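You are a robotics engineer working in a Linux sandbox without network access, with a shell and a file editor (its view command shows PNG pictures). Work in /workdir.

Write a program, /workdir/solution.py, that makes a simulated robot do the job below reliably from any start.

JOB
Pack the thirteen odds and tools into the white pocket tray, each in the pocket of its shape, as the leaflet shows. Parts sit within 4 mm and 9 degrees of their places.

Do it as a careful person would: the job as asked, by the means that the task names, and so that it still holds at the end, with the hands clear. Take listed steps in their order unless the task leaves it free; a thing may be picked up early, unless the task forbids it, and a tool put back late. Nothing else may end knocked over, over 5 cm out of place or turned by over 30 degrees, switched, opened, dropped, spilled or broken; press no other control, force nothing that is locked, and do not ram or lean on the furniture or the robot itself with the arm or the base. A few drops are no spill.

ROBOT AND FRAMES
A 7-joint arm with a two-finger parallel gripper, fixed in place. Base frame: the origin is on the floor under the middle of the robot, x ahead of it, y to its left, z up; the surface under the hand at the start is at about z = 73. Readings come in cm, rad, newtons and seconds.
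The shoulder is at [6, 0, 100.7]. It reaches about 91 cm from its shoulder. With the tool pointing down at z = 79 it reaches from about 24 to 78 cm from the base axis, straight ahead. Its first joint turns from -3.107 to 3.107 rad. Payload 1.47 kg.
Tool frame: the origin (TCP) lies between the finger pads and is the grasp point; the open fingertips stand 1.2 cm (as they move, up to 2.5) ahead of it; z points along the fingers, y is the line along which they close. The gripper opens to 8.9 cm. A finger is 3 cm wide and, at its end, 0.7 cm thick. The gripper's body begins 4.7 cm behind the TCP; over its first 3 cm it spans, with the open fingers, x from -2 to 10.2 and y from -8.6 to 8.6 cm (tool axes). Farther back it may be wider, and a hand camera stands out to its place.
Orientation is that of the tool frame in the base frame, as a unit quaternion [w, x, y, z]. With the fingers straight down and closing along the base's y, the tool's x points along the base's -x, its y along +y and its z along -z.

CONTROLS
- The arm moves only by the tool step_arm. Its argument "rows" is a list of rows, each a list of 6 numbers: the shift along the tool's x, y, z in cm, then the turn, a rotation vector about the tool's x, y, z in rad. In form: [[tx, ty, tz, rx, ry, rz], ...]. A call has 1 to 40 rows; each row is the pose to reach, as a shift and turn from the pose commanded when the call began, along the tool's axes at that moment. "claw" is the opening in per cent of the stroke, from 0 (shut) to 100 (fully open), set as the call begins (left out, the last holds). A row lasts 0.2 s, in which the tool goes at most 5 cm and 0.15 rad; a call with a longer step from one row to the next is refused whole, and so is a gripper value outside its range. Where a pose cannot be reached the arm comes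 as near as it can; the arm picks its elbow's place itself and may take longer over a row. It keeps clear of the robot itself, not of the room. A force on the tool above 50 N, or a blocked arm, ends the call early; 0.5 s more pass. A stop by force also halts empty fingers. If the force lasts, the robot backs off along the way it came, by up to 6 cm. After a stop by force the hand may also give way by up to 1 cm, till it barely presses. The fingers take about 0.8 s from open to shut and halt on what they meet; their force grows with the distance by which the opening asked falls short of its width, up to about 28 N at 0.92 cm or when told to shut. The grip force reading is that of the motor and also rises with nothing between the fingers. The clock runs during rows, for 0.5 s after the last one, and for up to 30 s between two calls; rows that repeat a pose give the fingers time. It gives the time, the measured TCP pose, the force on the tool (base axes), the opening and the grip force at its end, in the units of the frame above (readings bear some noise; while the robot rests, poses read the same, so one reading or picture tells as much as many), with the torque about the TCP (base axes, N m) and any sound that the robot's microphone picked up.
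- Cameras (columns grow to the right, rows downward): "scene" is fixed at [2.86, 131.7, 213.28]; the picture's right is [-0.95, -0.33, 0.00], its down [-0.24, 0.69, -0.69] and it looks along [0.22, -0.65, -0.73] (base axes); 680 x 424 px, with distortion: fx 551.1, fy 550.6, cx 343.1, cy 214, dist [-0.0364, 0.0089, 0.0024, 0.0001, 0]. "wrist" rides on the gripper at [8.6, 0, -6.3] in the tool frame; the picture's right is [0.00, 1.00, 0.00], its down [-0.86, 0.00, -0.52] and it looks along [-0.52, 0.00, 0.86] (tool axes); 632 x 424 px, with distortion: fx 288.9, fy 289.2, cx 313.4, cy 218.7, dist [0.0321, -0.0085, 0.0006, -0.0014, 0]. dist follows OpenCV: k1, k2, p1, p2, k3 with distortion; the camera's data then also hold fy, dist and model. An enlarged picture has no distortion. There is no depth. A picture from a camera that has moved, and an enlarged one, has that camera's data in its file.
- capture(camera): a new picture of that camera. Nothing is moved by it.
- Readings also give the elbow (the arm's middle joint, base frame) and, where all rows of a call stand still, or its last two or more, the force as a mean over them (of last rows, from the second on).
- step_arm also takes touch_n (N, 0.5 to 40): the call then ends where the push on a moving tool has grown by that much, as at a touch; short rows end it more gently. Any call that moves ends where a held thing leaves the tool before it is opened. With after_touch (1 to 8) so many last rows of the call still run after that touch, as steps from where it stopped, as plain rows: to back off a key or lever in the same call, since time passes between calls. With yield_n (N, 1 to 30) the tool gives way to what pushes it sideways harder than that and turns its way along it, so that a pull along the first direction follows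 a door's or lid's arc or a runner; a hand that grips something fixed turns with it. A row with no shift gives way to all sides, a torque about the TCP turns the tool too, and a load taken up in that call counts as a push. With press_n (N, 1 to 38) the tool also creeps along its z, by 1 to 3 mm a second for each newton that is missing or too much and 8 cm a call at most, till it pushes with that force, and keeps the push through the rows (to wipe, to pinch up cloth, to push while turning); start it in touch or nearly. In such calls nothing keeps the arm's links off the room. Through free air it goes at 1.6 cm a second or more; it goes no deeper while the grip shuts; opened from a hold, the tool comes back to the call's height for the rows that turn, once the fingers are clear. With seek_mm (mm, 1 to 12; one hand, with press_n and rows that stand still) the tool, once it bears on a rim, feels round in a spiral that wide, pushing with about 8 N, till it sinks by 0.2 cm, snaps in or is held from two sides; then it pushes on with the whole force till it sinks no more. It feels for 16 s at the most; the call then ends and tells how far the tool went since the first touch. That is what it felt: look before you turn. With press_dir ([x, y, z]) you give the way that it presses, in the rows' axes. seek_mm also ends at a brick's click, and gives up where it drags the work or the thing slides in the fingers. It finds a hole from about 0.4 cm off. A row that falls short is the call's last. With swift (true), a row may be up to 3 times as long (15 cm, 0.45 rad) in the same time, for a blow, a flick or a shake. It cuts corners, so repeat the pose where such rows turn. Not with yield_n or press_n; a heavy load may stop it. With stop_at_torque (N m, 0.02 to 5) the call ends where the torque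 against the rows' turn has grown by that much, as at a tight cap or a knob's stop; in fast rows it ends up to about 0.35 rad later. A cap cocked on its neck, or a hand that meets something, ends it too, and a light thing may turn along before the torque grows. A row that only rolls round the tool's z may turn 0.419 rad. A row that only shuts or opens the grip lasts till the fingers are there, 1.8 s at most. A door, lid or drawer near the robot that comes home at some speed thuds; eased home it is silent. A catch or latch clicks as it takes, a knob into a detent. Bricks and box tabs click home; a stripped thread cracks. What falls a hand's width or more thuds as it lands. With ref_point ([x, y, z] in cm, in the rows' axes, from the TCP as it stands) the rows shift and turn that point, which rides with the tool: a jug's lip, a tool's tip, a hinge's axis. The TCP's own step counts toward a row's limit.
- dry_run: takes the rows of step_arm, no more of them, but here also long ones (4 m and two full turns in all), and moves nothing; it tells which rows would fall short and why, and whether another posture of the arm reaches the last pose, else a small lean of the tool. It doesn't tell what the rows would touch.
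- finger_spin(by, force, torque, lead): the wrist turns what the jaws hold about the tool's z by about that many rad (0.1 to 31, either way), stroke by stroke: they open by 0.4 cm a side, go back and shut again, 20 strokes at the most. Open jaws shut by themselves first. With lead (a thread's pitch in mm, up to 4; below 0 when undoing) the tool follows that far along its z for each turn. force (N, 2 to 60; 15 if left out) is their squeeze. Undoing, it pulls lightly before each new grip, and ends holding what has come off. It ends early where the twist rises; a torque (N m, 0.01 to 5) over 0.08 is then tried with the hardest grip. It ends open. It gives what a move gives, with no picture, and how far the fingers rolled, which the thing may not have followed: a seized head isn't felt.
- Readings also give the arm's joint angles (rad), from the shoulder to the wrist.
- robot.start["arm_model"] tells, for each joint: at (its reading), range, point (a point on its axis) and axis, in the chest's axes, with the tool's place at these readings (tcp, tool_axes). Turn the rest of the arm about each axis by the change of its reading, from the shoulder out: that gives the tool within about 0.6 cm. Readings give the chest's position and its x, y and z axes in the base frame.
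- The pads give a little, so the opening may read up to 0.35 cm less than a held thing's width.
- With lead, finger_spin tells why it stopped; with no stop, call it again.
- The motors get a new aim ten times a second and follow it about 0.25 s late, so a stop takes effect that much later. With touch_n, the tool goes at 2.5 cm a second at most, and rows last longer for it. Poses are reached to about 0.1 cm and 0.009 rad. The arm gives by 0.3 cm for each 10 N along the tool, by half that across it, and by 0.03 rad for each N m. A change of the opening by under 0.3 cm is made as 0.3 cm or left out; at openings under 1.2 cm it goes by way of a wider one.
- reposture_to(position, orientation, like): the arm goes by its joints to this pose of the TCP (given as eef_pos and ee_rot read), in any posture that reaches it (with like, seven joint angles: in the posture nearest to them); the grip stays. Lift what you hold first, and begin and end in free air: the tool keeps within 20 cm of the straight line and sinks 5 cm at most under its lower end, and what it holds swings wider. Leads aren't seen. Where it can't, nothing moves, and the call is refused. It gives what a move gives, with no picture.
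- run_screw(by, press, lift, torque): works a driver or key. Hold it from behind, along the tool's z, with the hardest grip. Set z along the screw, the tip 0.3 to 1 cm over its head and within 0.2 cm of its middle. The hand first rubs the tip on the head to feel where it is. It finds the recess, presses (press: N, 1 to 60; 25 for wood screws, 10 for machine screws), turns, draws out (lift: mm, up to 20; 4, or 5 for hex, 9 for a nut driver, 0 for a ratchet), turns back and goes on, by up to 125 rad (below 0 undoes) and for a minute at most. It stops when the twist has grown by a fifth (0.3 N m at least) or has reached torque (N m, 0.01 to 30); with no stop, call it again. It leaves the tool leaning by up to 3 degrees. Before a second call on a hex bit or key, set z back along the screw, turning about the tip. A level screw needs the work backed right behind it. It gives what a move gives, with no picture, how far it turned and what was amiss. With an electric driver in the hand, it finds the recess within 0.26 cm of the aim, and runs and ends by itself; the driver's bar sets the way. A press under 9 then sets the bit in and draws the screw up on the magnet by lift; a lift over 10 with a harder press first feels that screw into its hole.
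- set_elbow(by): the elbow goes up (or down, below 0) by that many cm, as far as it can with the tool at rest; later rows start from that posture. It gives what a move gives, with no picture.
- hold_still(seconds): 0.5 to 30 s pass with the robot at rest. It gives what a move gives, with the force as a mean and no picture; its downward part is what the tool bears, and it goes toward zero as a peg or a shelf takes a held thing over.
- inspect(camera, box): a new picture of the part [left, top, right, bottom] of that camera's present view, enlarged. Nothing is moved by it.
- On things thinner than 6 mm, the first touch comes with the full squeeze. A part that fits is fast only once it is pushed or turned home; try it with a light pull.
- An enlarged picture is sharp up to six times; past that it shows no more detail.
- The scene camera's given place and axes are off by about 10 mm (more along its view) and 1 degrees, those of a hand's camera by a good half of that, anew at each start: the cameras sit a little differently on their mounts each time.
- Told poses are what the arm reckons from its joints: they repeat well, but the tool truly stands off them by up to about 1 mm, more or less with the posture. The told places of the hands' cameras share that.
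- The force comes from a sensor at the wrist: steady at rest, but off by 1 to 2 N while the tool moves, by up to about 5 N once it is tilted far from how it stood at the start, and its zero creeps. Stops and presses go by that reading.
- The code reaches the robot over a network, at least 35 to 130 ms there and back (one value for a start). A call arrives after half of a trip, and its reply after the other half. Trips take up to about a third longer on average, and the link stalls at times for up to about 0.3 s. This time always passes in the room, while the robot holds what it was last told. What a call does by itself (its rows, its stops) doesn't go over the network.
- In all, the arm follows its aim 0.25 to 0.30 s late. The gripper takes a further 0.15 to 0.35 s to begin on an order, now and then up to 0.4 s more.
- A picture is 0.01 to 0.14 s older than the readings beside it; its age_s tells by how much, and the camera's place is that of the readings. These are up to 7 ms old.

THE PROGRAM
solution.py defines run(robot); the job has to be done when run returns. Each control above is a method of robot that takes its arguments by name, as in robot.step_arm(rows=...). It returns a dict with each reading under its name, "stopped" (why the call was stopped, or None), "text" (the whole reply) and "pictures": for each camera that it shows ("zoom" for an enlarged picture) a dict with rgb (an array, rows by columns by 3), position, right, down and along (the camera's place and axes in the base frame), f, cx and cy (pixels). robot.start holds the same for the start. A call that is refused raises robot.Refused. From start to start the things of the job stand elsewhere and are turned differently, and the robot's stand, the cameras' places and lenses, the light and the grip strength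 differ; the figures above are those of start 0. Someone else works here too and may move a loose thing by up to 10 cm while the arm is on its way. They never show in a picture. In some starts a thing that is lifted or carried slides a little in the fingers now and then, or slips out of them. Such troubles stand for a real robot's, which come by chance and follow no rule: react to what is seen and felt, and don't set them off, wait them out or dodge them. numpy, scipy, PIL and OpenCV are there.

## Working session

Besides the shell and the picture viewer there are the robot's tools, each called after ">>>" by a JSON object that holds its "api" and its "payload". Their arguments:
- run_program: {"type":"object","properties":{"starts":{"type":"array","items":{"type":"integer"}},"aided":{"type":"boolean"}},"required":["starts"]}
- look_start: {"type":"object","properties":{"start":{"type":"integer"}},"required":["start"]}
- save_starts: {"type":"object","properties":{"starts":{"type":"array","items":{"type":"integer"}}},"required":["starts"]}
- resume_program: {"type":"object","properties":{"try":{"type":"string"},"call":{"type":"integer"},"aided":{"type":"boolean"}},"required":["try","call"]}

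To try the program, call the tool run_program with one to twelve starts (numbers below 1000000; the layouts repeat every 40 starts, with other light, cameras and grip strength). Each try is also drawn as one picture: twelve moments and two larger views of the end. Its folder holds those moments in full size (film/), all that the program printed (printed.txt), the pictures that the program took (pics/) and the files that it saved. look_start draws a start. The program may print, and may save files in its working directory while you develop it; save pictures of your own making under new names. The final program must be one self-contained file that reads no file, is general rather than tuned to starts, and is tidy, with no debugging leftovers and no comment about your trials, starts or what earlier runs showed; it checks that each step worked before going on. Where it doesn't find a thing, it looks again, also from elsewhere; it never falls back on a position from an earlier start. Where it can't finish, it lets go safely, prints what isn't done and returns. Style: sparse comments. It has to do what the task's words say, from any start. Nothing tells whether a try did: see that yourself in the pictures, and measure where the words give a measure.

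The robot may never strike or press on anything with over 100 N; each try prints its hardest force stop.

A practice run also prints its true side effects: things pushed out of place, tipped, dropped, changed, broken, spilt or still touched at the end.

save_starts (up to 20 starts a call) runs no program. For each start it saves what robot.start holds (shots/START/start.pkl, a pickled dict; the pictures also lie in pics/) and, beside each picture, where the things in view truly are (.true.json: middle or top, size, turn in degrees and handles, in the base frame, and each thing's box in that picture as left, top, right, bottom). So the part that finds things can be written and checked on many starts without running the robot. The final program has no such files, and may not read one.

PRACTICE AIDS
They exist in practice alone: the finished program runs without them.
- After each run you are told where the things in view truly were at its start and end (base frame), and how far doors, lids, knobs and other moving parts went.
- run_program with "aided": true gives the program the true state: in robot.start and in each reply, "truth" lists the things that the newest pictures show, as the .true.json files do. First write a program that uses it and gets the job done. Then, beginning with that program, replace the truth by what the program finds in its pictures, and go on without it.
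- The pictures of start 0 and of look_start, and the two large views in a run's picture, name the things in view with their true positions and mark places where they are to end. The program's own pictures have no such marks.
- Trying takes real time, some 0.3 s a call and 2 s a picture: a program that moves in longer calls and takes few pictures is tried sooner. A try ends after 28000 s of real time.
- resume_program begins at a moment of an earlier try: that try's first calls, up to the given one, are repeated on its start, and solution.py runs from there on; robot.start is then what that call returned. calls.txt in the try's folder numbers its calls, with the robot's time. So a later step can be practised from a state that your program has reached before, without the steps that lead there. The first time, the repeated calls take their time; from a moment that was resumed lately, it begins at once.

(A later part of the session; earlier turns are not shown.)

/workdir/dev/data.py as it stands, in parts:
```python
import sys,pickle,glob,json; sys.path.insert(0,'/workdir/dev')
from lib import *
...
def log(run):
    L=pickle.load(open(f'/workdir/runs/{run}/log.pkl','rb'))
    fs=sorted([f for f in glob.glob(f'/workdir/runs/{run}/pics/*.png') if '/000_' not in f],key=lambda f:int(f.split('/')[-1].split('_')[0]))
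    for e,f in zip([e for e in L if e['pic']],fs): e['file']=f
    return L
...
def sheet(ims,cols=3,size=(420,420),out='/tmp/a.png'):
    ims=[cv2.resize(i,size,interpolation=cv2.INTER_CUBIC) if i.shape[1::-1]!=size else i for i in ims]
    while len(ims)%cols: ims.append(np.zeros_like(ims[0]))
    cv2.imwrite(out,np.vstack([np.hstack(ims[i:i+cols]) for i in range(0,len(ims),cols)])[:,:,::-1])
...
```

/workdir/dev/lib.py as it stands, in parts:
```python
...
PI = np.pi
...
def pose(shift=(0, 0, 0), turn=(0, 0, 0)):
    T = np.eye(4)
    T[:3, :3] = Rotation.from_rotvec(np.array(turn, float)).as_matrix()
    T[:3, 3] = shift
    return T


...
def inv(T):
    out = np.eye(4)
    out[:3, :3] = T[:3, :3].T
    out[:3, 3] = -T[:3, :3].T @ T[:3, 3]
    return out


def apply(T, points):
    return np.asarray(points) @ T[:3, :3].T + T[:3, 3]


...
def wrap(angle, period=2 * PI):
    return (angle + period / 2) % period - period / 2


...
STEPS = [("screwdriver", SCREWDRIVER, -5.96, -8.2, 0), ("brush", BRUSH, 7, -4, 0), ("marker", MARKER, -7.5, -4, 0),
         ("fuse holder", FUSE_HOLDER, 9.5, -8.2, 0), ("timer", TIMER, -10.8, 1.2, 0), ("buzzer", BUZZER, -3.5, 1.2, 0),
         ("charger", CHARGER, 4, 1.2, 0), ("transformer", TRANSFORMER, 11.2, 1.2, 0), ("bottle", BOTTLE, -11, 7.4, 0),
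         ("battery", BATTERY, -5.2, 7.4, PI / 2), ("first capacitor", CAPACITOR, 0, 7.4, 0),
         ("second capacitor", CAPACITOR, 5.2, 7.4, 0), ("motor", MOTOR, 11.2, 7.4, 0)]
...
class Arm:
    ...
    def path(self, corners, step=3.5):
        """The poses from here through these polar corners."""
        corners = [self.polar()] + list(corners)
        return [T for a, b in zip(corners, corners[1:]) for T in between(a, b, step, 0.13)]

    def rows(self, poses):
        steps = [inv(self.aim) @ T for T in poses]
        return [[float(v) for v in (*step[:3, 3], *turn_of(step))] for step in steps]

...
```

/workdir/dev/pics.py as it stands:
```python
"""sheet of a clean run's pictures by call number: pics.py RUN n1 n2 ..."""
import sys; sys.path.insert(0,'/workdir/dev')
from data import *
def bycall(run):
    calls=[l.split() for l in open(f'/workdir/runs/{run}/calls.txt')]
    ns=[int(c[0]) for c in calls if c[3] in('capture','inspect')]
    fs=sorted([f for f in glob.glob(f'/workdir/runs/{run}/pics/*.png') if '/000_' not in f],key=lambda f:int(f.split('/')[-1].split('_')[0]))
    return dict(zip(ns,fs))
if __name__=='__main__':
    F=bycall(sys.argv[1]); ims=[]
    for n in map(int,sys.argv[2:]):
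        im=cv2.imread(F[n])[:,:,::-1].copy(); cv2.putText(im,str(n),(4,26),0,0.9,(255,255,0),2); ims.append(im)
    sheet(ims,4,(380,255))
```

View /workdir/runs/035_start211/film.png

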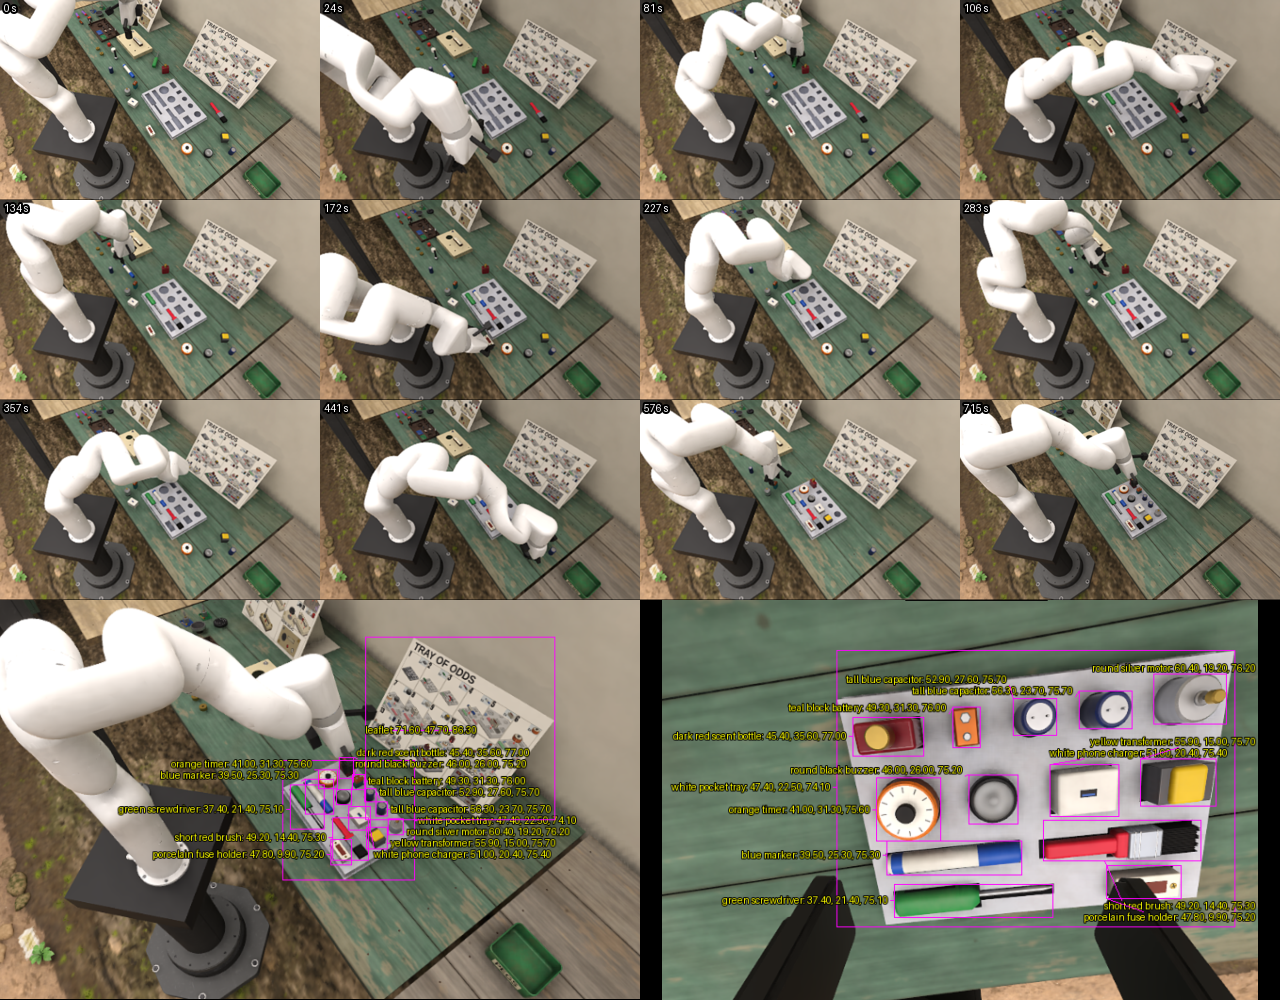

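>>> {"api": "run_program", "payload": {"starts": [213,214,216,223,226,236]}}

```text
start 213: the program ran to its end; ended at 525 s after 403 calls; force stops 0; side effects: none; picture: runs/036_start213/film.png
truly, at the start (base frame, cm): white pocket tray middle [49.0, 23.3, 74.1], turned -43.0 degrees; green screwdriver middle [28.7, 31.3, 74.2], turned 47.0 degrees; short red brush middle [68.8, -3.8, 73.9], turned 45.0 degrees; blue marker middle [30.1, 15.8, 74.0], turned 120.0 degrees; porcelain fuse holder middle [75.9, 6.1, 74.2], turned 122.0 degrees; orange timer middle [44.3, 4.4, 74.5], turned 48.0 degrees; round black buzzer middle [50.3, -6.2, 74.0], turned -159.0 degrees; white phone charger middle [25.1, 45.9, 74.4], turned -157.0 degrees; yellow transformer middle [59.2, -0.8, 74.8], turned -11.0 degrees; dark red scent bottle middle [42.6, 46.5, 76.4], turned -73.0 degrees; teal block battery middle [32.4, 43.8, 75.4], turned 84.0 degrees; tall blue capacitor middle [10.4, 38.9, 75.1], turned -149.0 degrees; tall blue capacitor middle [65.8, 29.6, 75.1], turned -112.0 degrees; round silver motor middle [22.2, 31.5, 75.6], turned 136.0 degrees; leaflet middle [68.7, 47.7, 86.3], turned -48.0 degrees
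truly, at the end (base frame, cm): white pocket tray middle [49.0, 23.3, 74.1], turned -43.0 degrees; green screwdriver middle [39.0, 21.5, 75.1], turned -43.0 degrees; short red brush middle [51.6, 15.5, 75.3], turned -43.0 degrees; blue marker middle [40.8, 25.5, 75.3], turned -43.0 degrees; porcelain fuse holder middle [50.4, 10.8, 75.2], turned 137.0 degrees; orange timer middle [41.9, 31.6, 75.6], turned 48.0 degrees; round black buzzer middle [47.4, 26.7, 75.2], turned -157.0 degrees; white phone charger middle [52.8, 21.5, 75.4], turned -43.0 degrees; yellow transformer middle [58.1, 16.5, 75.7], turned -43.0 degrees; dark red scent bottle middle [46.0, 36.3, 77.0], turned -43.0 degrees; teal block battery middle [50.4, 32.3, 76.0], turned 47.0 degrees; tall blue capacitor middle [54.2, 28.6, 75.7], turned 137.0 degrees; tall blue capacitor middle [57.9, 25.2, 75.7], turned -42.0 degrees; round silver motor middle [62.3, 21.1, 76.2], turned 138.0 degrees; leaflet middle [68.7, 47.7, 86.3], turned -48.0 degrees

start 214: the program ran to its end; ended at 514 s after 382 calls; force stops 0; side effects: none; picture: runs/036_start214/film.png
truly, at the start (base frame, cm): white pocket tray middle [50.2, 32.3, 74.1], turned -55.0 degrees; green screwdriver middle [13.8, 49.3, 74.2], turned -161.0 degrees; short red brush middle [80.8, 13.2, 73.9], turned -139.0 degrees; blue marker middle [37.4, 53.8, 74.0], turned 86.0 degrees; porcelain fuse holder middle [53.9, 4.1, 74.2], turned 179.0 degrees; orange timer middle [62.8, -4.2, 74.5], turned -65.0 degrees; round black buzzer middle [70.0, 15.2, 74.0], turned 28.0 degrees; white phone charger middle [33.4, 64.4, 74.4], turned 109.0 degrees; yellow transformer middle [64.6, 6.9, 74.8], turned 19.0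 degrees; dark red scent bottle middle [25.6, 40.4, 76.4], turned -68.0 degrees; teal block battery middle [19.6, 44.1, 75.4], turned 132.0 degrees; tall blue capacitor middle [17.4, 39.6, 75.1], turned 21.0 degrees; tall blue capacitor middle [39.2, 14.2, 75.1], turned 114.0 degrees; round silver motor middle [32.1, 23.0, 75.6], turned -116.0 degrees
truly, at the end (base frame, cm): white pocket tray middle [50.2, 32.3, 74.1], turned -55.0 degrees; green screwdriver middle [40.0, 32.6, 75.1], turned -55.0 degrees; short red brush middle [51.1, 24.3, 75.3], turned -55.0 degrees; blue marker middle [42.7, 36.2, 75.3], turned -55.0 degrees; porcelain fuse holder middle [49.1, 19.9, 75.2], turned -55.0 degrees; orange timer middle [45.1, 41.9, 75.6], turned -115.0 degrees; round black buzzer middle [49.3, 36.0, 75.2], turned 32.0 degrees; white phone charger middle [53.6, 29.8, 75.4], turned -55.0 degrees; yellow transformer middle [57.7, 23.8, 75.7], turned 125.0 degrees; dark red scent bottle middle [50.1, 45.6, 77.0], turned -55.0 degrees; teal block battery middle [53.4, 40.8, 76.0], turned 35.0 degrees; tall blue capacitor middle [56.4, 36.5, 75.7], turned -55.0 degrees; tall blue capacitor middle [59.2, 32.4, 75.7], turned 125.0 degrees; round silver motor middle [62.7, 27.5, 76.2], turned -110.0 degrees; leaflet middle [66.7, 57.4, 86.3], turned -35.0 degrees

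start 216: the program ran to its end; ended at 515 s after 371 calls; force stops 0; side effects: none; picture: runs/036_start216/film.png
truly, at the start (base frame, cm): white pocket tray middle [42.4, 32.0, 74.1], turned -124.0 degrees; green screwdriver middle [31.9, 62.4, 74.2], turned 17.0 degrees; short red brush middle [85.5, 19.0, 73.9], turned -122.0 degrees; blue marker middle [55.4, 48.4, 74.0], turned 138.0 degrees; porcelain fuse holder middle [68.3, 1.2, 74.2], turned -119.0 degrees; orange timer middle [63.6, 11.6, 74.5], turned -30.0 degrees; round black buzzer middle [66.1, 20.2, 74.0], turned -121.0 degrees; white phone charger middle [26.1, 41.0, 74.4], turned -38.0 degrees; yellow transformer middle [50.1, 8.8, 74.8], turned 7.0 degrees; dark red scent bottle middle [13.8, 52.1, 76.4], turned -110.0 degrees; teal block battery middle [34.3, 49.2, 75.4], turned 115.0 degrees; tall blue capacitor middle [15.2, 41.2, 75.1], turned 114.0 degrees; tall blue capacitor middle [58.3, 15.6, 75.1], turned -36.0 degrees; round silver motor middle [19.4, 34.1, 75.6], turned 83.0 degrees
truly, at the end (base frame, cm): white pocket tray middle [42.4, 32.0, 74.1], turned -124.0 degrees; green screwdriver middle [39.0, 41.6, 75.1], turned -125.0 degrees; short red brush middle [35.2, 28.6, 75.3], turned -123.0 degrees; blue marker middle [43.2, 40.4, 75.3], turned -125.0 degrees; porcelain fuse holder middle [30.3, 28.7, 75.2], turned -124.0 degrees; orange timer middle [49.5, 40.3, 75.6], turned -34.0 degrees; round black buzzer middle [45.5, 34.2, 75.2], turned -125.0 degrees; white phone charger middle [41.2, 28.1, 75.4], turned -124.0 degrees; yellow transformer middle [37.1, 22.1, 75.7], turned 56.0 degrees; dark red scent bottle middle [54.8, 36.9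, 77.0], turned -124.0 degrees; teal block battery middle [51.5, 32.2, 76.0], turned -34.0 degrees; tall blue capacitor middle [45.6, 23.4, 75.7], turned 57.0 degrees; tall blue capacitor middle [48.6, 27.8, 75.7], turned -121.0 degrees; round silver motor middle [42.2, 18.6, 76.2], turned 79.0 degrees; leaflet middle [71.2, 54.2, 86.3], turned -51.0 degrees; stub aerial middle [6.7, 59.0, 76.5], turned -45.0 degrees

start 223: the program ran to its end; ended at 593 s after 446 calls; force stops 0; side effects: none; picture: runs/036_start223/film.png
truly, at the start (base frame, cm): white pocket tray middle [52.8, 26.0, 74.1], turned -44.0 degrees; green screwdriver middle [30.3, 37.3, 74.2], turned 49.0 degrees; short red brush middle [79.5, 16.9, 73.9], turned 112.0 degrees; blue marker middle [42.2, 51.8, 74.0], turned 24.0 degrees; porcelain fuse holder middle [74.3, 4.8, 74.2], turned 35.0 degrees; orange timer middle [64.2, 1.6, 74.5], turned 84.0 degrees; round black buzzer middle [65.3, -11.8, 74.0], turned -166.0 degrees; white phone charger middle [16.9, 44.2, 74.4], turned 5.0 degrees; yellow transformer middle [70.1, 13.7, 74.8], turned 108.0 degrees; dark red scent bottle middle [62.9, 37.5, 76.4], turned 115.0 degrees; teal block battery middle [44.6, 8.8, 75.4], turned -144.0 degrees; tall blue capacitor middle [19.9, 35.1, 75.1], turned 5.0 degrees; tall blue capacitor middle [73.8, -3.8, 75.1], turned -109.0 degrees; round silver motor middle [31.5, 21.9, 75.6], turned -150.0 degrees
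truly, at the end (base frame, cm): white pocket tray middle [52.8, 26.1, 74.1], turned -44.0 degrees; green screwdriver middle [42.7, 24.4, 75.1], turned -44.0 degrees; short red brush middle [55.0, 18.3, 75.3], turned -44.0 degrees; blue marker middle [44.7, 28.3, 75.3], turned -44.0 degrees; porcelain fuse holder middle [54.0, 13.6, 75.2], turned 136.0 degrees; orange timer middle [45.9, 34.4, 75.6], turned 80.0 degrees; round black buzzer middle [51.3, 29.4, 75.2], turned -165.0 degrees; white phone charger middle [56.6, 24.1, 75.4], turned -44.0 degrees; yellow transformer middle [61.7, 19.1, 75.7], turned 135.0 degrees; dark red scent bottle middle [50.1, 39.0, 77.0], turned 135.0 degrees; teal block battery middle [54.3, 35.0, 76.0], turned 46.0 degrees; tall blue capacitor middle [58.1, 31.4, 75.7], turned -43.0 degrees; tall blue capacitor middle [61.8, 27.8, 75.7], turned -44.0 degrees; round silver motor middle [66.0, 23.6, 76.2], turned -149.0 degrees; leaflet middle [75.7, 49.3, 86.3], turned -54.0 degrees; stub aerial middle [13.8, 52.0, 76.5], turned -45.0 degrees

start 226: the program ran to its end; ended at 556 s after 392 calls; force stops 0; side effects: none; picture: runs/036_start226/film.png
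truly, at the start (base frame, cm): white pocket tray middle [50.6, 20.9, 74.1], turned -45.0 degrees; green screwdriver middle [19.8, 33.6, 74.2], turned 65.0 degrees; short red brush middle [66.0, -8.0, 73.9], turned 44.0 degrees; blue marker middle [47.9, 51.4, 74.0], turned 112.0 degrees; porcelain fuse holder middle [40.6, 5.0, 74.2], turned 60.0 degrees; orange timer middle [65.8, 4.3, 74.5], turned -138.0 degrees; round black buzzer middle [74.1, 9.1, 74.0], turned -94.0 degrees; white phone charger middle [32.5, 13.0, 74.4], turned -103.0 degrees; yellow transformer middle [83.5, 10.6, 74.8], turned -68.0 degrees; dark red scent bottle middle [53.1, 40.6, 76.4], turned 143.0 degrees; teal block battery middle [9.1, 39.3, 75.4], turned 164.0 degrees; tall blue capacitor middle [31.8, 51.7, 75.1], turned -129.0 degrees; tall blue capacitor middle [54.4, -4.6, 75.1], turned 146.0 degrees; round silver motor middle [35.7, 42.4, 75.6], turned -93.0 degrees
truly, at the end (base frame, cm): white pocket tray middle [50.6, 20.9, 74.1], turned -45.0 degrees; green screwdriver middle [40.6, 19.4, 75.1], turned -45.0 degrees; short red brush middle [52.8, 13.0, 75.3], turned -45.0 degrees; blue marker middle [42.4, 23.3, 75.3], turned -45.0 degrees; porcelain fuse holder middle [51.6, 8.4, 75.2], turned -45.0 degrees; orange timer middle [43.8, 29.4, 75.6], turned -135.0 degrees; round black buzzer middle [49.0, 24.3, 75.2], turned -94.0 degrees; white phone charger middle [54.3, 18.9, 75.4], turned -45.0 degrees; yellow transformer middle [59.4, 13.8, 75.7], turned -45.0 degrees; dark red scent bottle middle [48.1, 34.0, 77.0], turned 135.0 degrees; teal block battery middle [52.2, 29.8, 76.0], turned 45.0 degrees; tall blue capacitor middle [59.5, 22.5, 75.7], turned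 -44.0 degrees; tall blue capacitor middle [55.9, 26.0, 75.7], turned 132.0 degrees; round silver motor middle [63.7, 18.2, 76.2], turned -89.0 degrees; leaflet middle [79.2, 36.2, 86.3], turned -43.0 degrees

start 236: the program ran to its end; ended at 511 s after 382 calls; force stops 0; side effects: none; picture: runs/036_start236/film.png
truly, at the start (base frame, cm): white pocket tray middle [54.1, 24.4, 74.1], turned -45.0 degrees; green screwdriver middle [21.9, 42.1, 74.2], turned -157.0 degrees; short red brush middle [86.7, 11.1, 73.9], turned -102.0 degrees; blue marker middle [42.1, 60.3, 74.0], turned 28.0 degrees; porcelain fuse holder middle [55.9, -4.0, 74.2], turned 158.0 degrees; orange timer middle [70.1, -5.1, 74.5], turned 159.0 degrees; round black buzzer middle [80.2, 23.8, 74.0], turned 166.0 degrees; white phone charger middle [45.4, 10.6, 74.4], turned 109.0 degrees; yellow transformer middle [75.5, 7.6, 74.8], turned 100.0 degrees; dark red scent bottle middle [30.5, 24.2, 76.4], turned 109.0 degrees; teal block battery middle [34.1, 35.0, 75.4], turned -164.0 degrees; tall blue capacitor middle [72.6, 31.7, 75.1], turned -71.0 degrees; tall blue capacitor middle [63.2, 5.8, 75.1], turned -49.0 degrees; round silver motor middle [45.0, 51.2, 75.6], turned -45.0 degrees
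truly, at the end (base frame, cm): white pocket tray middle [54.1, 24.4, 74.1], turned -45.0 degrees; green screwdriver middle [44.2, 22.8, 75.1], turned -45.0 degrees; short red brush middle [56.3, 16.5, 75.3], turned -46.0 degrees; blue marker middle [46.0, 26.9, 75.3], turned -45.0 degrees; porcelain fuse holder middle [55.1, 11.9, 75.2], turned 135.0 degrees; orange timer middle [47.3, 33.0, 75.6], turned 165.0 degrees; round black buzzer middle [52.5, 27.7, 75.2], turned 167.0 degrees; white phone charger middle [57.9, 22.5, 75.4], turned -45.0 degrees; yellow transformer middle [62.9, 17.3, 75.7], turned 135.0 degrees; dark red scent bottle middle [51.6, 37.5, 77.0], turned 135.0 degrees; teal block battery middle [55.7, 33.3, 76.0], turned 45.0 degrees; tall blue capacitor middle [59.4, 29.7, 75.7], turned -44.0 degrees; tall blue capacitor middle [63.1, 25.9, 75.7], turned -47.0 degrees; round silver motor middle [67.3, 21.7, 76.2], turned -45.0 degrees; leaflet middle [76.4, 51.6, 86.3], turned -44.0 degrees
```

```bash
cd /workdir && cat > dev/ends.txt <<'E'
204 52.6 34.4 74.1 -44|42.8 32.6 75.1 -42|54.9 26.8 75.3 -44|44.6 36.8 75.3 -43|53.9 21.9 75.2 136|45.7 42.8 75.6 -14|51.0 37.7 75.2 -50|56.3 32.6 75.4 -44|61.6 27.6 75.7 -44|49.8 47.4 77.0 -44|53.9 43.4 76.0 46|61.5 36.2 75.7 135|57.8 39.9 75.7 -43|65.9 32.1 76.2 118
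205 52.1 26.1 74.1 -48|42.1 25.1 75.1 -47|54.0 18.1 75.4 -47|44.1 29.0 75.3 -48|52.5 13.6 75.2 132|45.7 34.9 75.6 72|50.7 29.6 75.2 140|55.7 24.0 75.4 -48|60.6 18.6 75.7 132|50.3 39.3 77.0 -48|54.1 35.0 76.0 42|61.2 27.2 75.7 131|57.6 31.2 75.7 130|65.1 22.9 76.2 -70
206 34.8 38.1 74.1 -48|24.8 37.1 75.1 -49|36.5 30.3 75.3 -48|27.0 41.0 75.3 -48|35.2 25.6 75.2 132|28.6 46.9 75.6 102|33.4 41.6 75.2 -72|38.4 36.0 75.4 -48|43.2 30.5 75.7 131|33.1 51.3 77.0 -48|36.9 47.0 76.0 42|40.2 43.0 75.7 134|43.7 39.2 75.7 -50|47.8 34.8 76.2 -141
208 43.5 35.0 74.1 -45|33.6 33.5 75.1 -44|45.7 27.3 75.3 -45|35.4 37.5 75.3 -45|44.5 22.5 75.2 135|36.7 43.5 75.6 44|42.0 38.4 75.2 114|47.3 33.1 75.4 -45|52.3 28.0 75.7 -45|41.1 48.0 77.0 -45|45.1 43.9 76.0 45|48.7 40.1 75.7 133|52.4 36.7 75.7 133|56.6 32.4 76.2 -52
209 43.6 35.2 74.1 -51|33.3 34.7 75.1 -51|44.9 27.3 75.3 -50|35.9 38.5 75.3 -51|43.3 22.7 75.2 129|37.6 44.4 75.6 -141|42.4 38.7 75.2 -150|47.1 33.0 75.4 -51|51.6 27.4 75.7 -51|42.4 48.5 77.0 129|46.1 43.9 76.0 40|52.7 35.9 75.7 -48|49.4 40.0 75.7 130|56.5 31.3 76.2 -52
211 47.4 22.5 74.1 -48|37.4 21.4 75.1 -47|49.2 14.4 75.3 -47|39.5 25.3 75.3 -48|47.8 9.9 75.2 -47|41.0 31.3 75.6 133|46.0 26.0 75.2 171|51.0 20.4 75.4 -48|55.9 15.0 75.7 -47|45.4 35.6 77.0 132|49.3 31.3 76.0 42|56.3 23.7 75.7 133|52.9 27.6 75.7 133|60.4 19.2 76.2 -124
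213 49.0 23.3 74.1 -43|39.0 21.5 75.1 -43|51.6 15.5 75.3 -43|40.8 25.5 75.3 -43|50.4 10.8 75.2 137|41.9 31.6 75.6 48|47.4 26.7 75.2 -157|52.8 21.5 75.4 -43|58.1 16.5 75.7 -43|46.0 36.3 77.0 -43|50.4 32.3 76.0 47|54.2 28.6 75.7 137|57.9 25.2 75.7 -42|62.3 21.1 76.2 138
214 50.2 32.3 74.1 -55|40.0 32.6 75.1 -55|51.1 24.3 75.3 -55|42.7 36.2 75.3 -55|49.1 19.9 75.2 -55|45.1 41.9 75.6 -115|49.3 36.0 75.2 32|53.6 29.8 75.4 -55|57.7 23.8 75.7 125|50.1 45.6 77.0 -55|53.4 40.8 76.0 35|56.4 36.5 75.7 -55|59.2 32.4 75.7 125|62.7 27.5 76.2 -110
216 42.4 32.0 74.1 -124|39.0 41.6 75.1 -125|35.2 28.6 75.3 -123|43.2 40.4 75.3 -125|30.3 28.7 75.2 -124|49.5 40.3 75.6 -34|45.5 34.2 75.2 -125|41.2 28.1 75.4 -124|37.1 22.1 75.7 56|54.8 36.9 77.0 -124|51.5 32.2 76.0 -34|45.6 23.4 75.7 57|48.6 27.8 75.7 -121|42.2 18.6 76.2 79
223 52.8 26.1 74.1 -44|42.7 24.4 75.1 -44|55.0 18.3 75.3 -44|44.7 28.3 75.3 -44|54.0 13.6 75.2 136|45.9 34.4 75.6 80|51.3 29.4 75.2 -165|56.6 24.1 75.4 -44|61.7 19.1 75.7 135|50.1 39.0 77.0 135|54.3 35.0 76.0 46|58.1 31.4 75.7 -43|61.8 27.8 75.7 -44|66.0 23.6 76.2 -149
226 50.6 20.9 74.1 -45|40.6 19.4 75.1 -45|52.8 13.0 75.3 -45|42.4 23.3 75.3 -45|51.6 8.4 75.2 -45|43.8 29.4 75.6 -135|49.0 24.3 75.2 -94|54.3 18.9 75.4 -45|59.4 13.8 75.7 -45|48.1 34.0 77.0 135|52.2 29.8 76.0 45|59.5 22.5 75.7 -44|55.9 26.0 75.7 132|63.7 18.2 76.2 -89
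236 54.1 24.4 74.1 -45|44.2 22.8 75.1 -45|56.3 16.5 75.3 -46|46.0 26.9 75.3 -45|55.1 11.9 75.2 135|47.3 33.0 75.6 165|52.5 27.7 75.2 167|57.9 22.5 75.4 -45|62.9 17.3 75.7 135|51.6 37.5 77.0 135|55.7 33.3 76.0 45|59.4 29.7 75.7 -44|63.1 25.9 75.7 -47|67.3 21.7 76.2 -45
E
cat > dev/ends.py <<'E'
import sys; sys.path.insert(0,'/workdir/dev')
from data import *
Z=[75.1,75.3,75.3,75.2,75.6,75.2,75.4,75.7,77.0,76.0,75.7,75.7,76.2]
for line in open('/workdir/dev/ends.txt'):
    s,rest=line.split(' ',1); rows=np.array([[float(v) for v in r.split()] for r in rest.split('|')])
    T=pose((*rows[0,:2],73),(0,0,np.radians(rows[0,3]))); P=rows[1:]
    if apply(inv(T),P[10,:3])[0]>2.6: P[[10,11]]=P[[11,10]]
    D=[];A=[]
    for (name,part,x,y,turn),p,z in zip(STEPS,P,Z):
        l=apply(inv(T),p[:3]); D.append((np.linalg.norm([l[0]-x,l[1]-y,p[2]-z]),name))
        n=part.repeats or part.turns
        A.append((abs(np.degrees(wrap(np.radians(p[3]-rows[0,3])-turn,2*PI/n))) if n else 0,name))
    print(s,'worst %.2f cm (%s)'%max(D),'worst %.0f deg (%s)'%max(A))
E
python dev/ends.py
python - <<'E'
import sys; sys.path.insert(0,'/workdir/dev')
from data import *
ims=[]
for r in sorted(glob.glob('/workdir/runs/03[56]_*')):
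    im=cv2.imread(r+'/film.png'); 
    f=sorted([f for f in glob.glob(r+'/pics/*.png')],key=lambda f:int(f.split('/')[-1].split('_')[0]))
    im=cv2.imread([x for x in f if 'wrist' in x][-1])[:,:,::-1].copy(); cv2.putText(im,r[-3:],(4,26),0,0.9,(255,255,0),2); ims.append(im)
sheet(ims,3,(560,376))
E
```

```text
204 worst 0.19 cm (screwdriver) worst 2 deg (screwdriver)
205 worst 0.25 cm (brush) worst 2 deg (first capacitor)
206 worst 0.19 cm (marker) worst 2 deg (second capacitor)
208 worst 0.15 cm (buzzer) worst 2 deg (second capacitor)
209 worst 0.18 cm (screwdriver) worst 3 deg (second capacitor)
211 worst 0.24 cm (brush) worst 1 deg (second capacitor)
213 worst 0.23 cm (brush) worst 1 deg (timer)
214 worst 0.19 cm (buzzer) worst 0 deg (timer)
216 worst 0.17 cm (brush) worst 3 deg (first capacitor)
223 worst 0.18 cm (buzzer) worst 4 deg (timer)
226 worst 0.15 cm (first capacitor) worst 3 deg (first capacitor)
236 worst 0.15 cm (charger) worst 2 deg (second capacitor)
```

View /tmp/a.png

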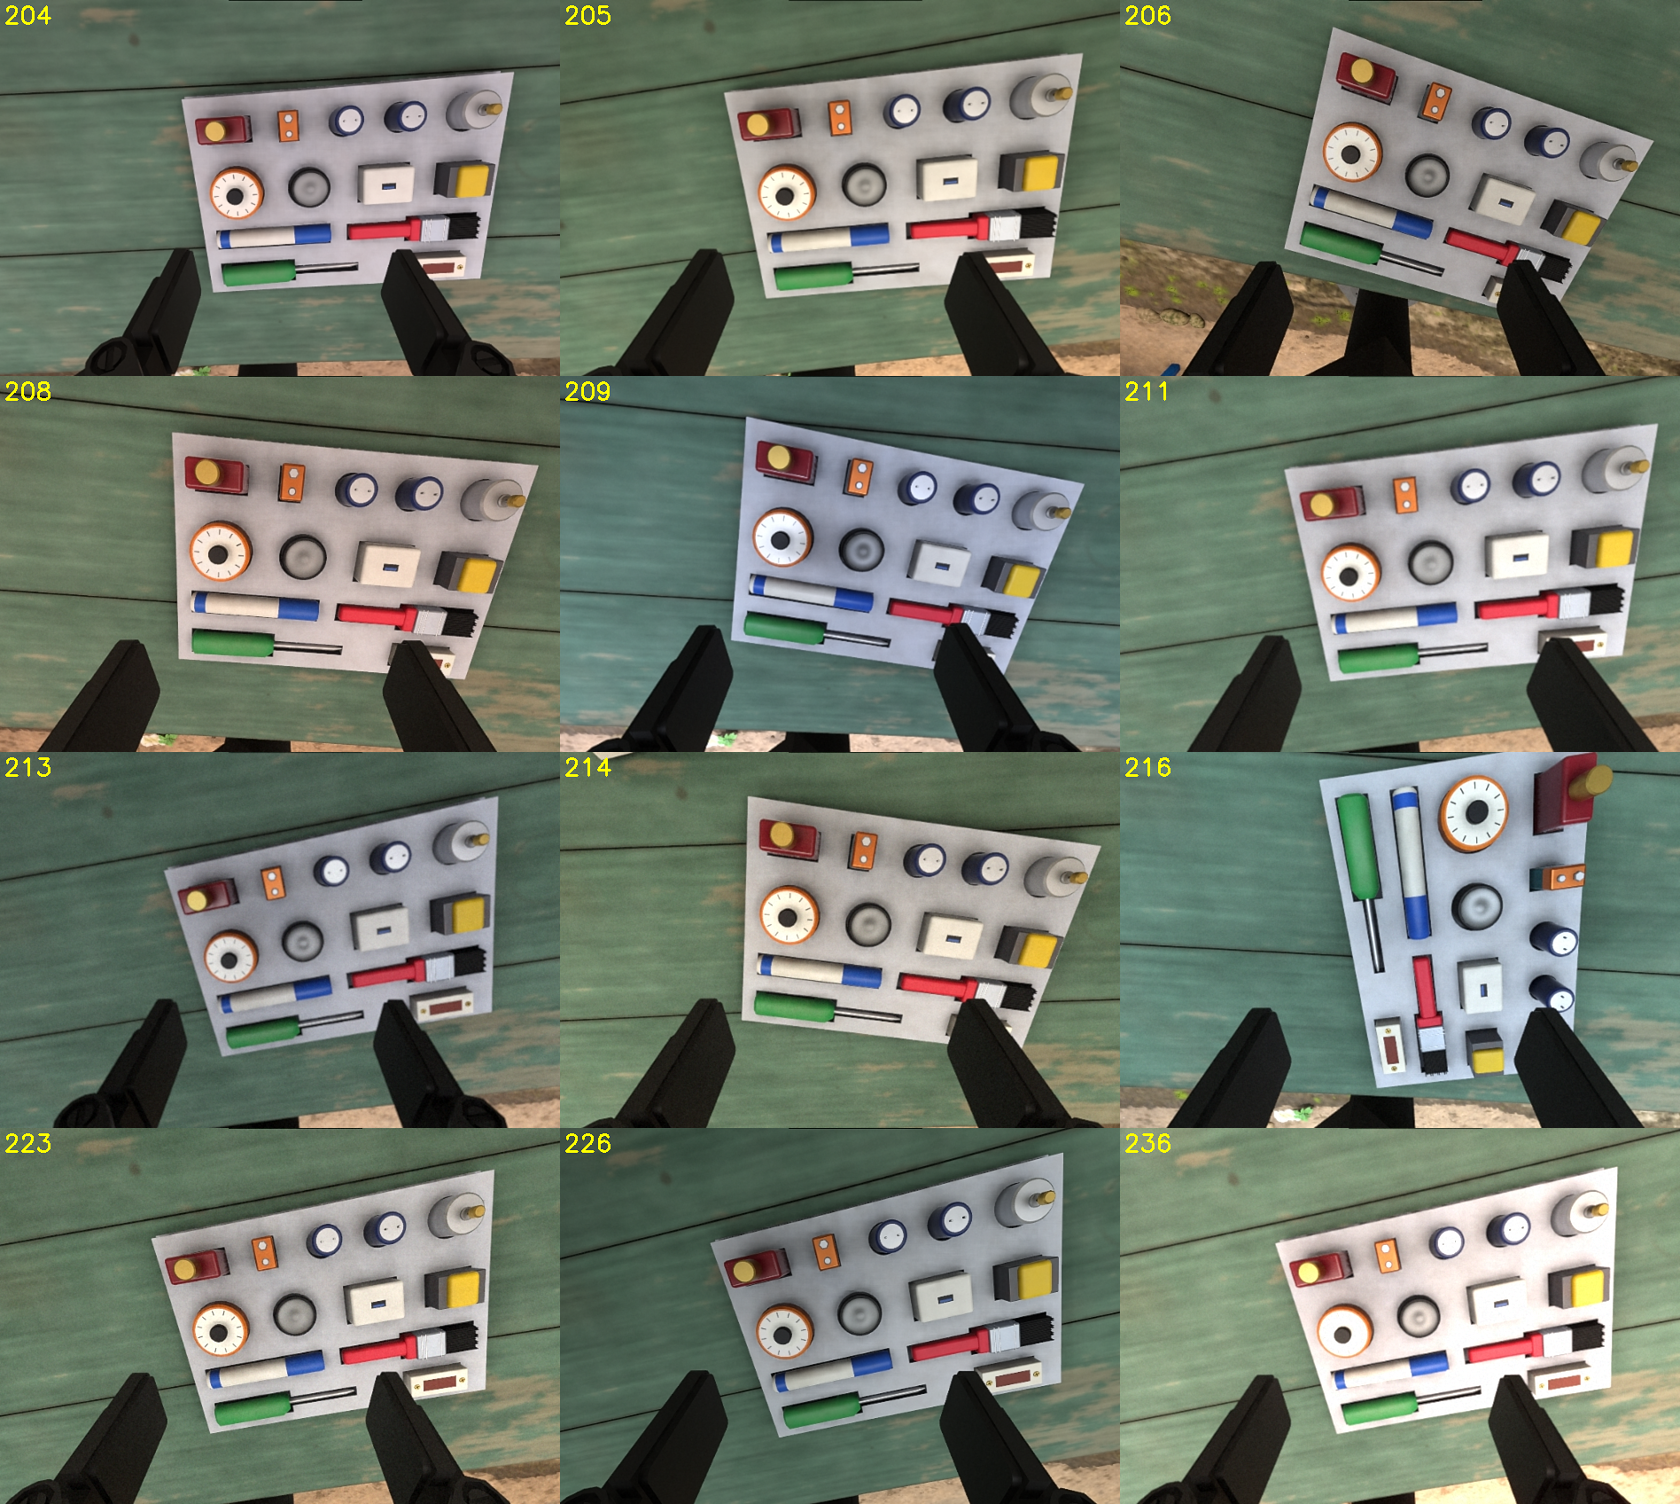

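```bash
cd /workdir && cat > dev/seq.py <<'E'
import sys,glob
for r in sorted(glob.glob(f'/workdir/runs/{sys.argv[1]}*')):
    calls=[l.split() for l in open(r+'/calls.txt')]
    segs=[];cur=None
    for c in calls:
        k={'step_arm':'s','capture':'c','dry_run':'d','set_elbow':'e','inspect':'i','reposture_to':'R'}.get(c[3],'?')
        if k=='e' or cur is None: cur=[int(c[0]),''];segs.append(cur)
        cur[1]+=k
    print(r[-3:],len(segs)-3,'attempts;',' '.join(f'{n}:{len(s)}' for n,s in segs[1:]))
E
python dev/seq.py 035; python dev/seq.py 036
```

```text
204 15 attempts; 3:24 27:24 51:24 75:15 90:31 121:24 145:28 173:24 197:28 225:15 240:27 267:24 291:28 319:28 347:41 388:24 412:7
205 15 attempts; 3:24 27:16 43:10 53:24 77:24 101:24 125:24 149:28 177:24 201:29 230:24 254:24 278:29 307:28 335:29 364:24 388:7
206 13 attempts; 3:24 27:25 52:24 76:24 100:24 124:31 155:24 179:28 207:24 231:24 255:28 283:28 311:29 340:24 364:7
208 13 attempts; 3:24 27:24 51:24 75:24 99:24 123:28 151:24 175:29 204:24 228:24 252:28 280:29 309:32 341:24 365:7
209 16 attempts; 3:24 27:24 51:7 58:27 85:15 100:27 127:24 151:19 170:31 201:24 225:28 253:24 277:24 301:29 330:28 358:29 387:24 411:7
211 19 attempts; 3:24 27:24 51:24 75:24 99:33 132:25 157:20 177:25 202:20 222:25 247:28 275:29 304:24 328:29 357:24 381:36 417:28 445:29 474:32 506:24 530:7
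213 13 attempts; 3:24 27:24 51:36 87:24 111:24 135:29 164:24 188:28 216:24 240:36 276:28 304:28 332:41 373:24 397:7
214 13 attempts; 3:24 27:25 52:24 76:24 100:24 124:29 153:24 177:29 206:24 230:24 254:28 282:29 311:41 352:24 376:7
216 13 attempts; 3:24 27:24 51:24 75:24 99:24 123:28 151:24 175:29 204:24 228:24 252:29 281:32 313:28 341:24 365:7
223 16 attempts; 3:24 27:24 51:24 75:24 99:15 114:31 145:29 174:24 198:28 226:24 250:24 274:19 293:40 333:32 365:19 384:32 416:24 440:7
226 14 attempts; 3:24 27:24 51:24 75:24 99:24 123:28 151:28 179:28 207:24 231:15 246:27 273:28 301:28 329:33 362:24 386:7
236 13 attempts; 3:33 36:24 60:24 84:24 108:24 132:28 160:24 184:28 212:24 236:28 264:28 292:28 320:32 352:24 376:7
```

```bash
cd /workdir && python - <<'E'
import sys; sys.path.insert(0,'/workdir/dev')
from pics import *
ims=[]
for run,ns in (('035_start204',(90,240)),('035_start205',(43,)),('035_start209',(58,100,170)),('035_start211',(177,222)),('036_start223',(114,293,384)),('036_start226',(246,))):
    F=bycall(run); K=sorted(F)
    for n in ns:
        for k in [k for k in K if k<n][-1:]+[k for k in K if k>n][:1]:
            im=cv2.imread(F[k])[:,:,::-1].copy(); cv2.putText(im,f'{run[-3:]} #{k}',(4,30),0,1.1,(255,255,0),2); ims.append(im)
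sheet(ims,4,(420,282))
E
```

```text
(no output)
```

View /tmp/a.png

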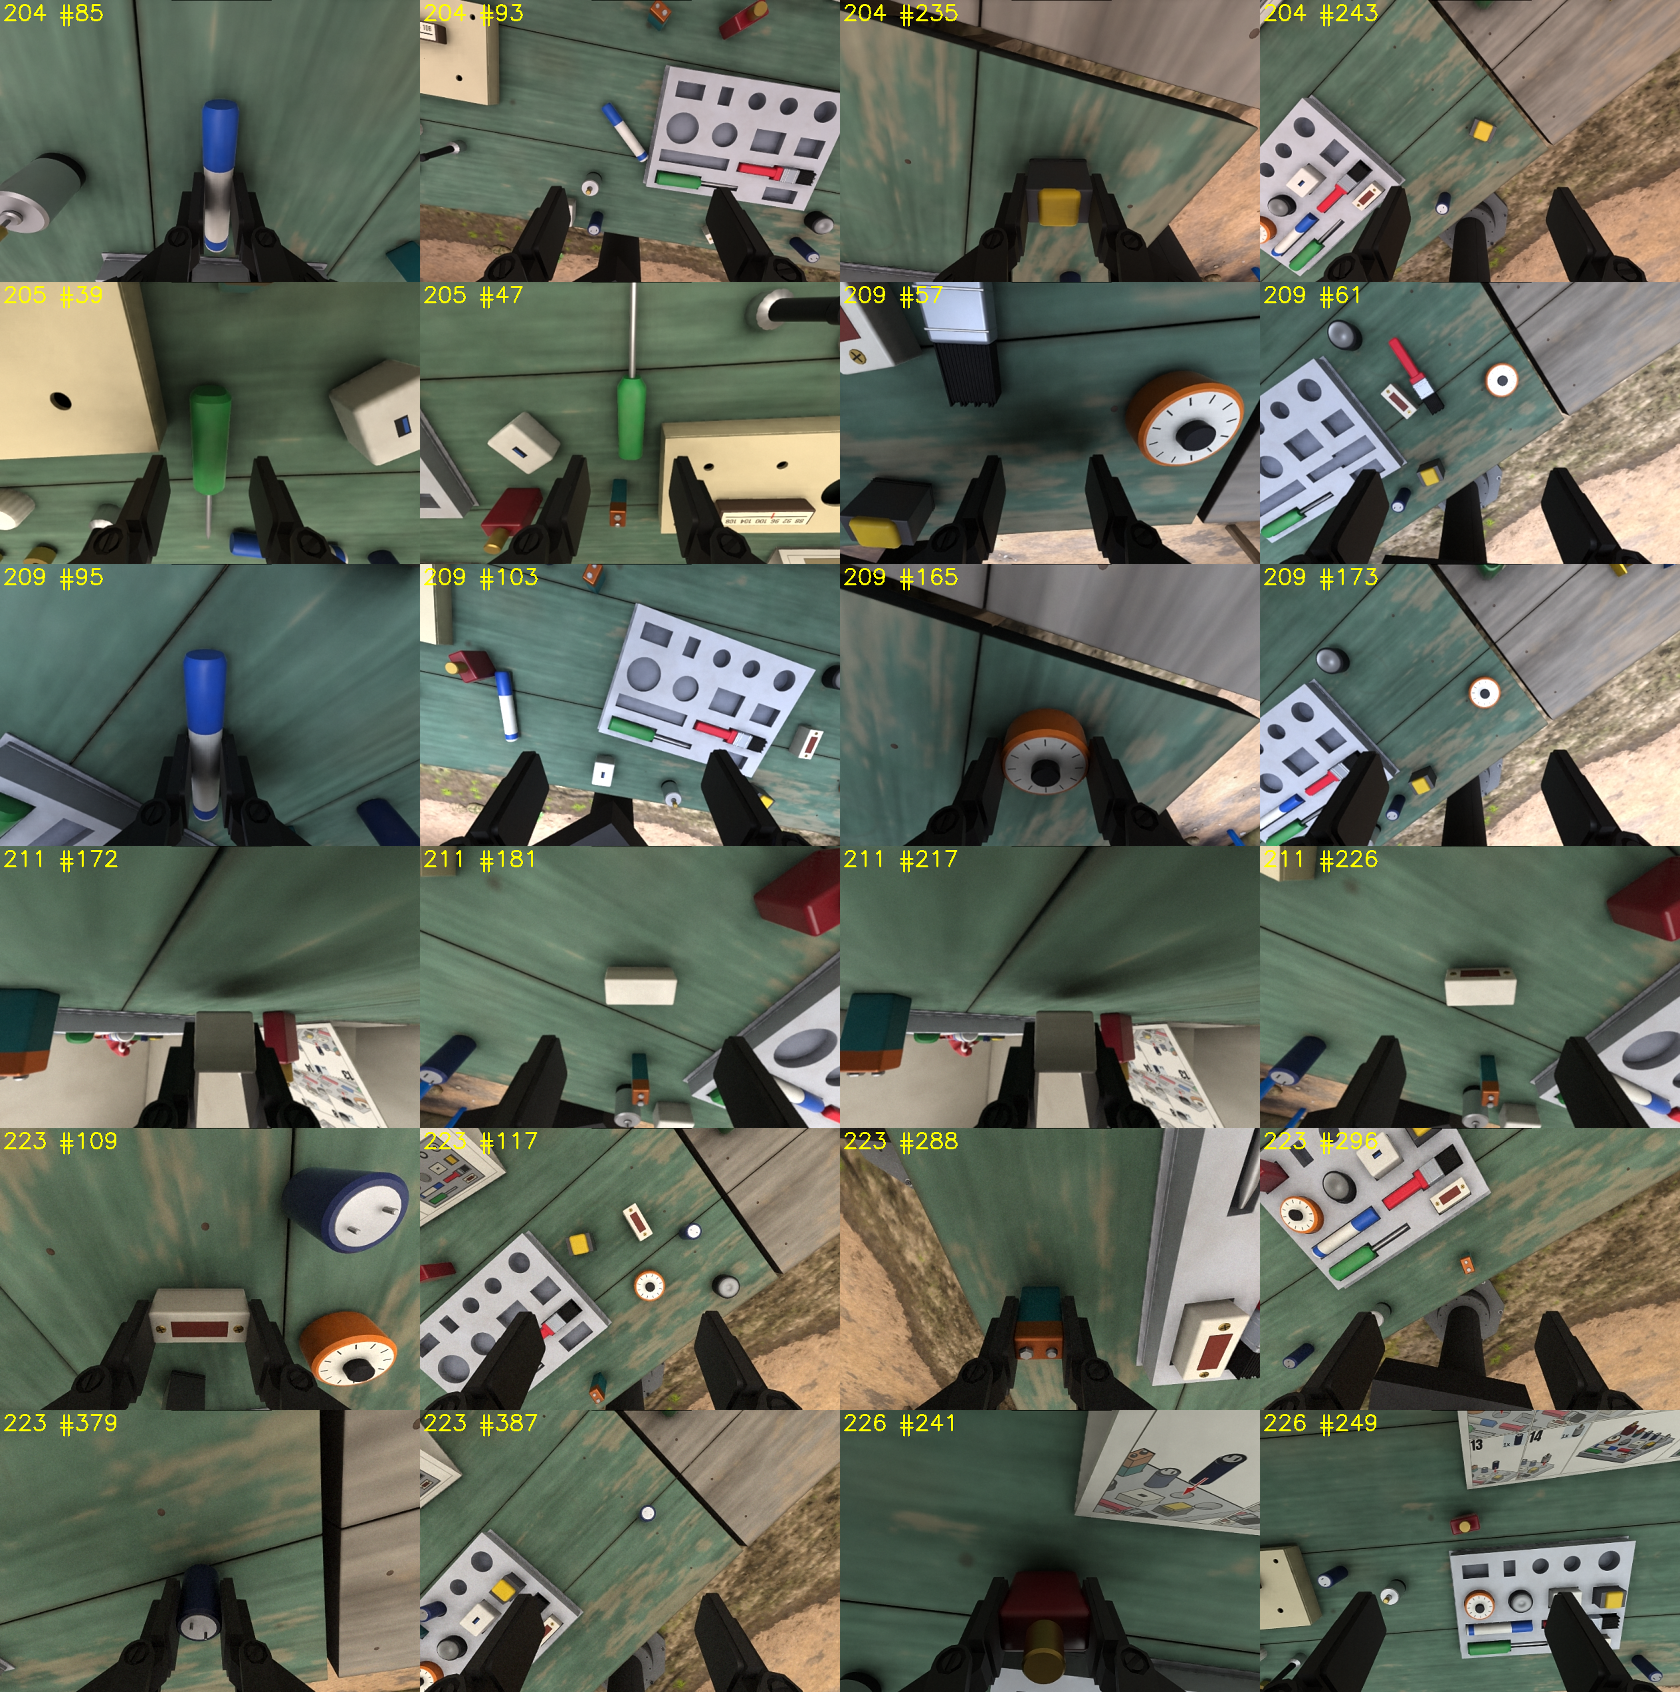

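```bash
cd /workdir && python - <<'E'
import sys; sys.path.insert(0,'/workdir/dev')
from pics import *
ims=[]
for run,a,b in (('035_start205',28,66),('035_start211',100,247)):
    F=bycall(run); K=[k for k in sorted(F) if a<=k<=b]
    for k in K:
        im=cv2.imread(F[k])[:,:,::-1].copy(); cv2.putText(im,f'{run[-3:]} #{k}',(4,36),0,1.4,(255,255,0),3); ims.append(im)
print(len(ims)); sheet(ims,7,(270,181))
E
sed -n 27,54p runs/035_start205/calls.txt | awk '{printf "%s:%s:%s ",$1,$2,$4}'
```

```text
48
27:70.0:set_elbow 28:70.1:dry_run 29:70.2:dry_run 30:76.5:step_arm 31:76.5:capture 32:78.3:step_arm 33:78.3:capture 34:78.7:dry_run 35:78.8:dry_run 36:81.2:step_arm 37:81.3:capture 38:83.0:step_arm 39:83.0:capture 40:83.9:step_arm 41:85.4:step_arm 42:87.4:step_arm 43:88.3:set_elbow 44:88.5:dry_run 45:88.5:dry_run 46:95.4:step_arm 47:95.4:capture 48:97.2:step_arm 49:97.2:capture 50:98.1:step_arm 51:99.5:step_arm 52:101.6:step_arm 53:103.0:set_elbow 54:103.1:dry_run 
```

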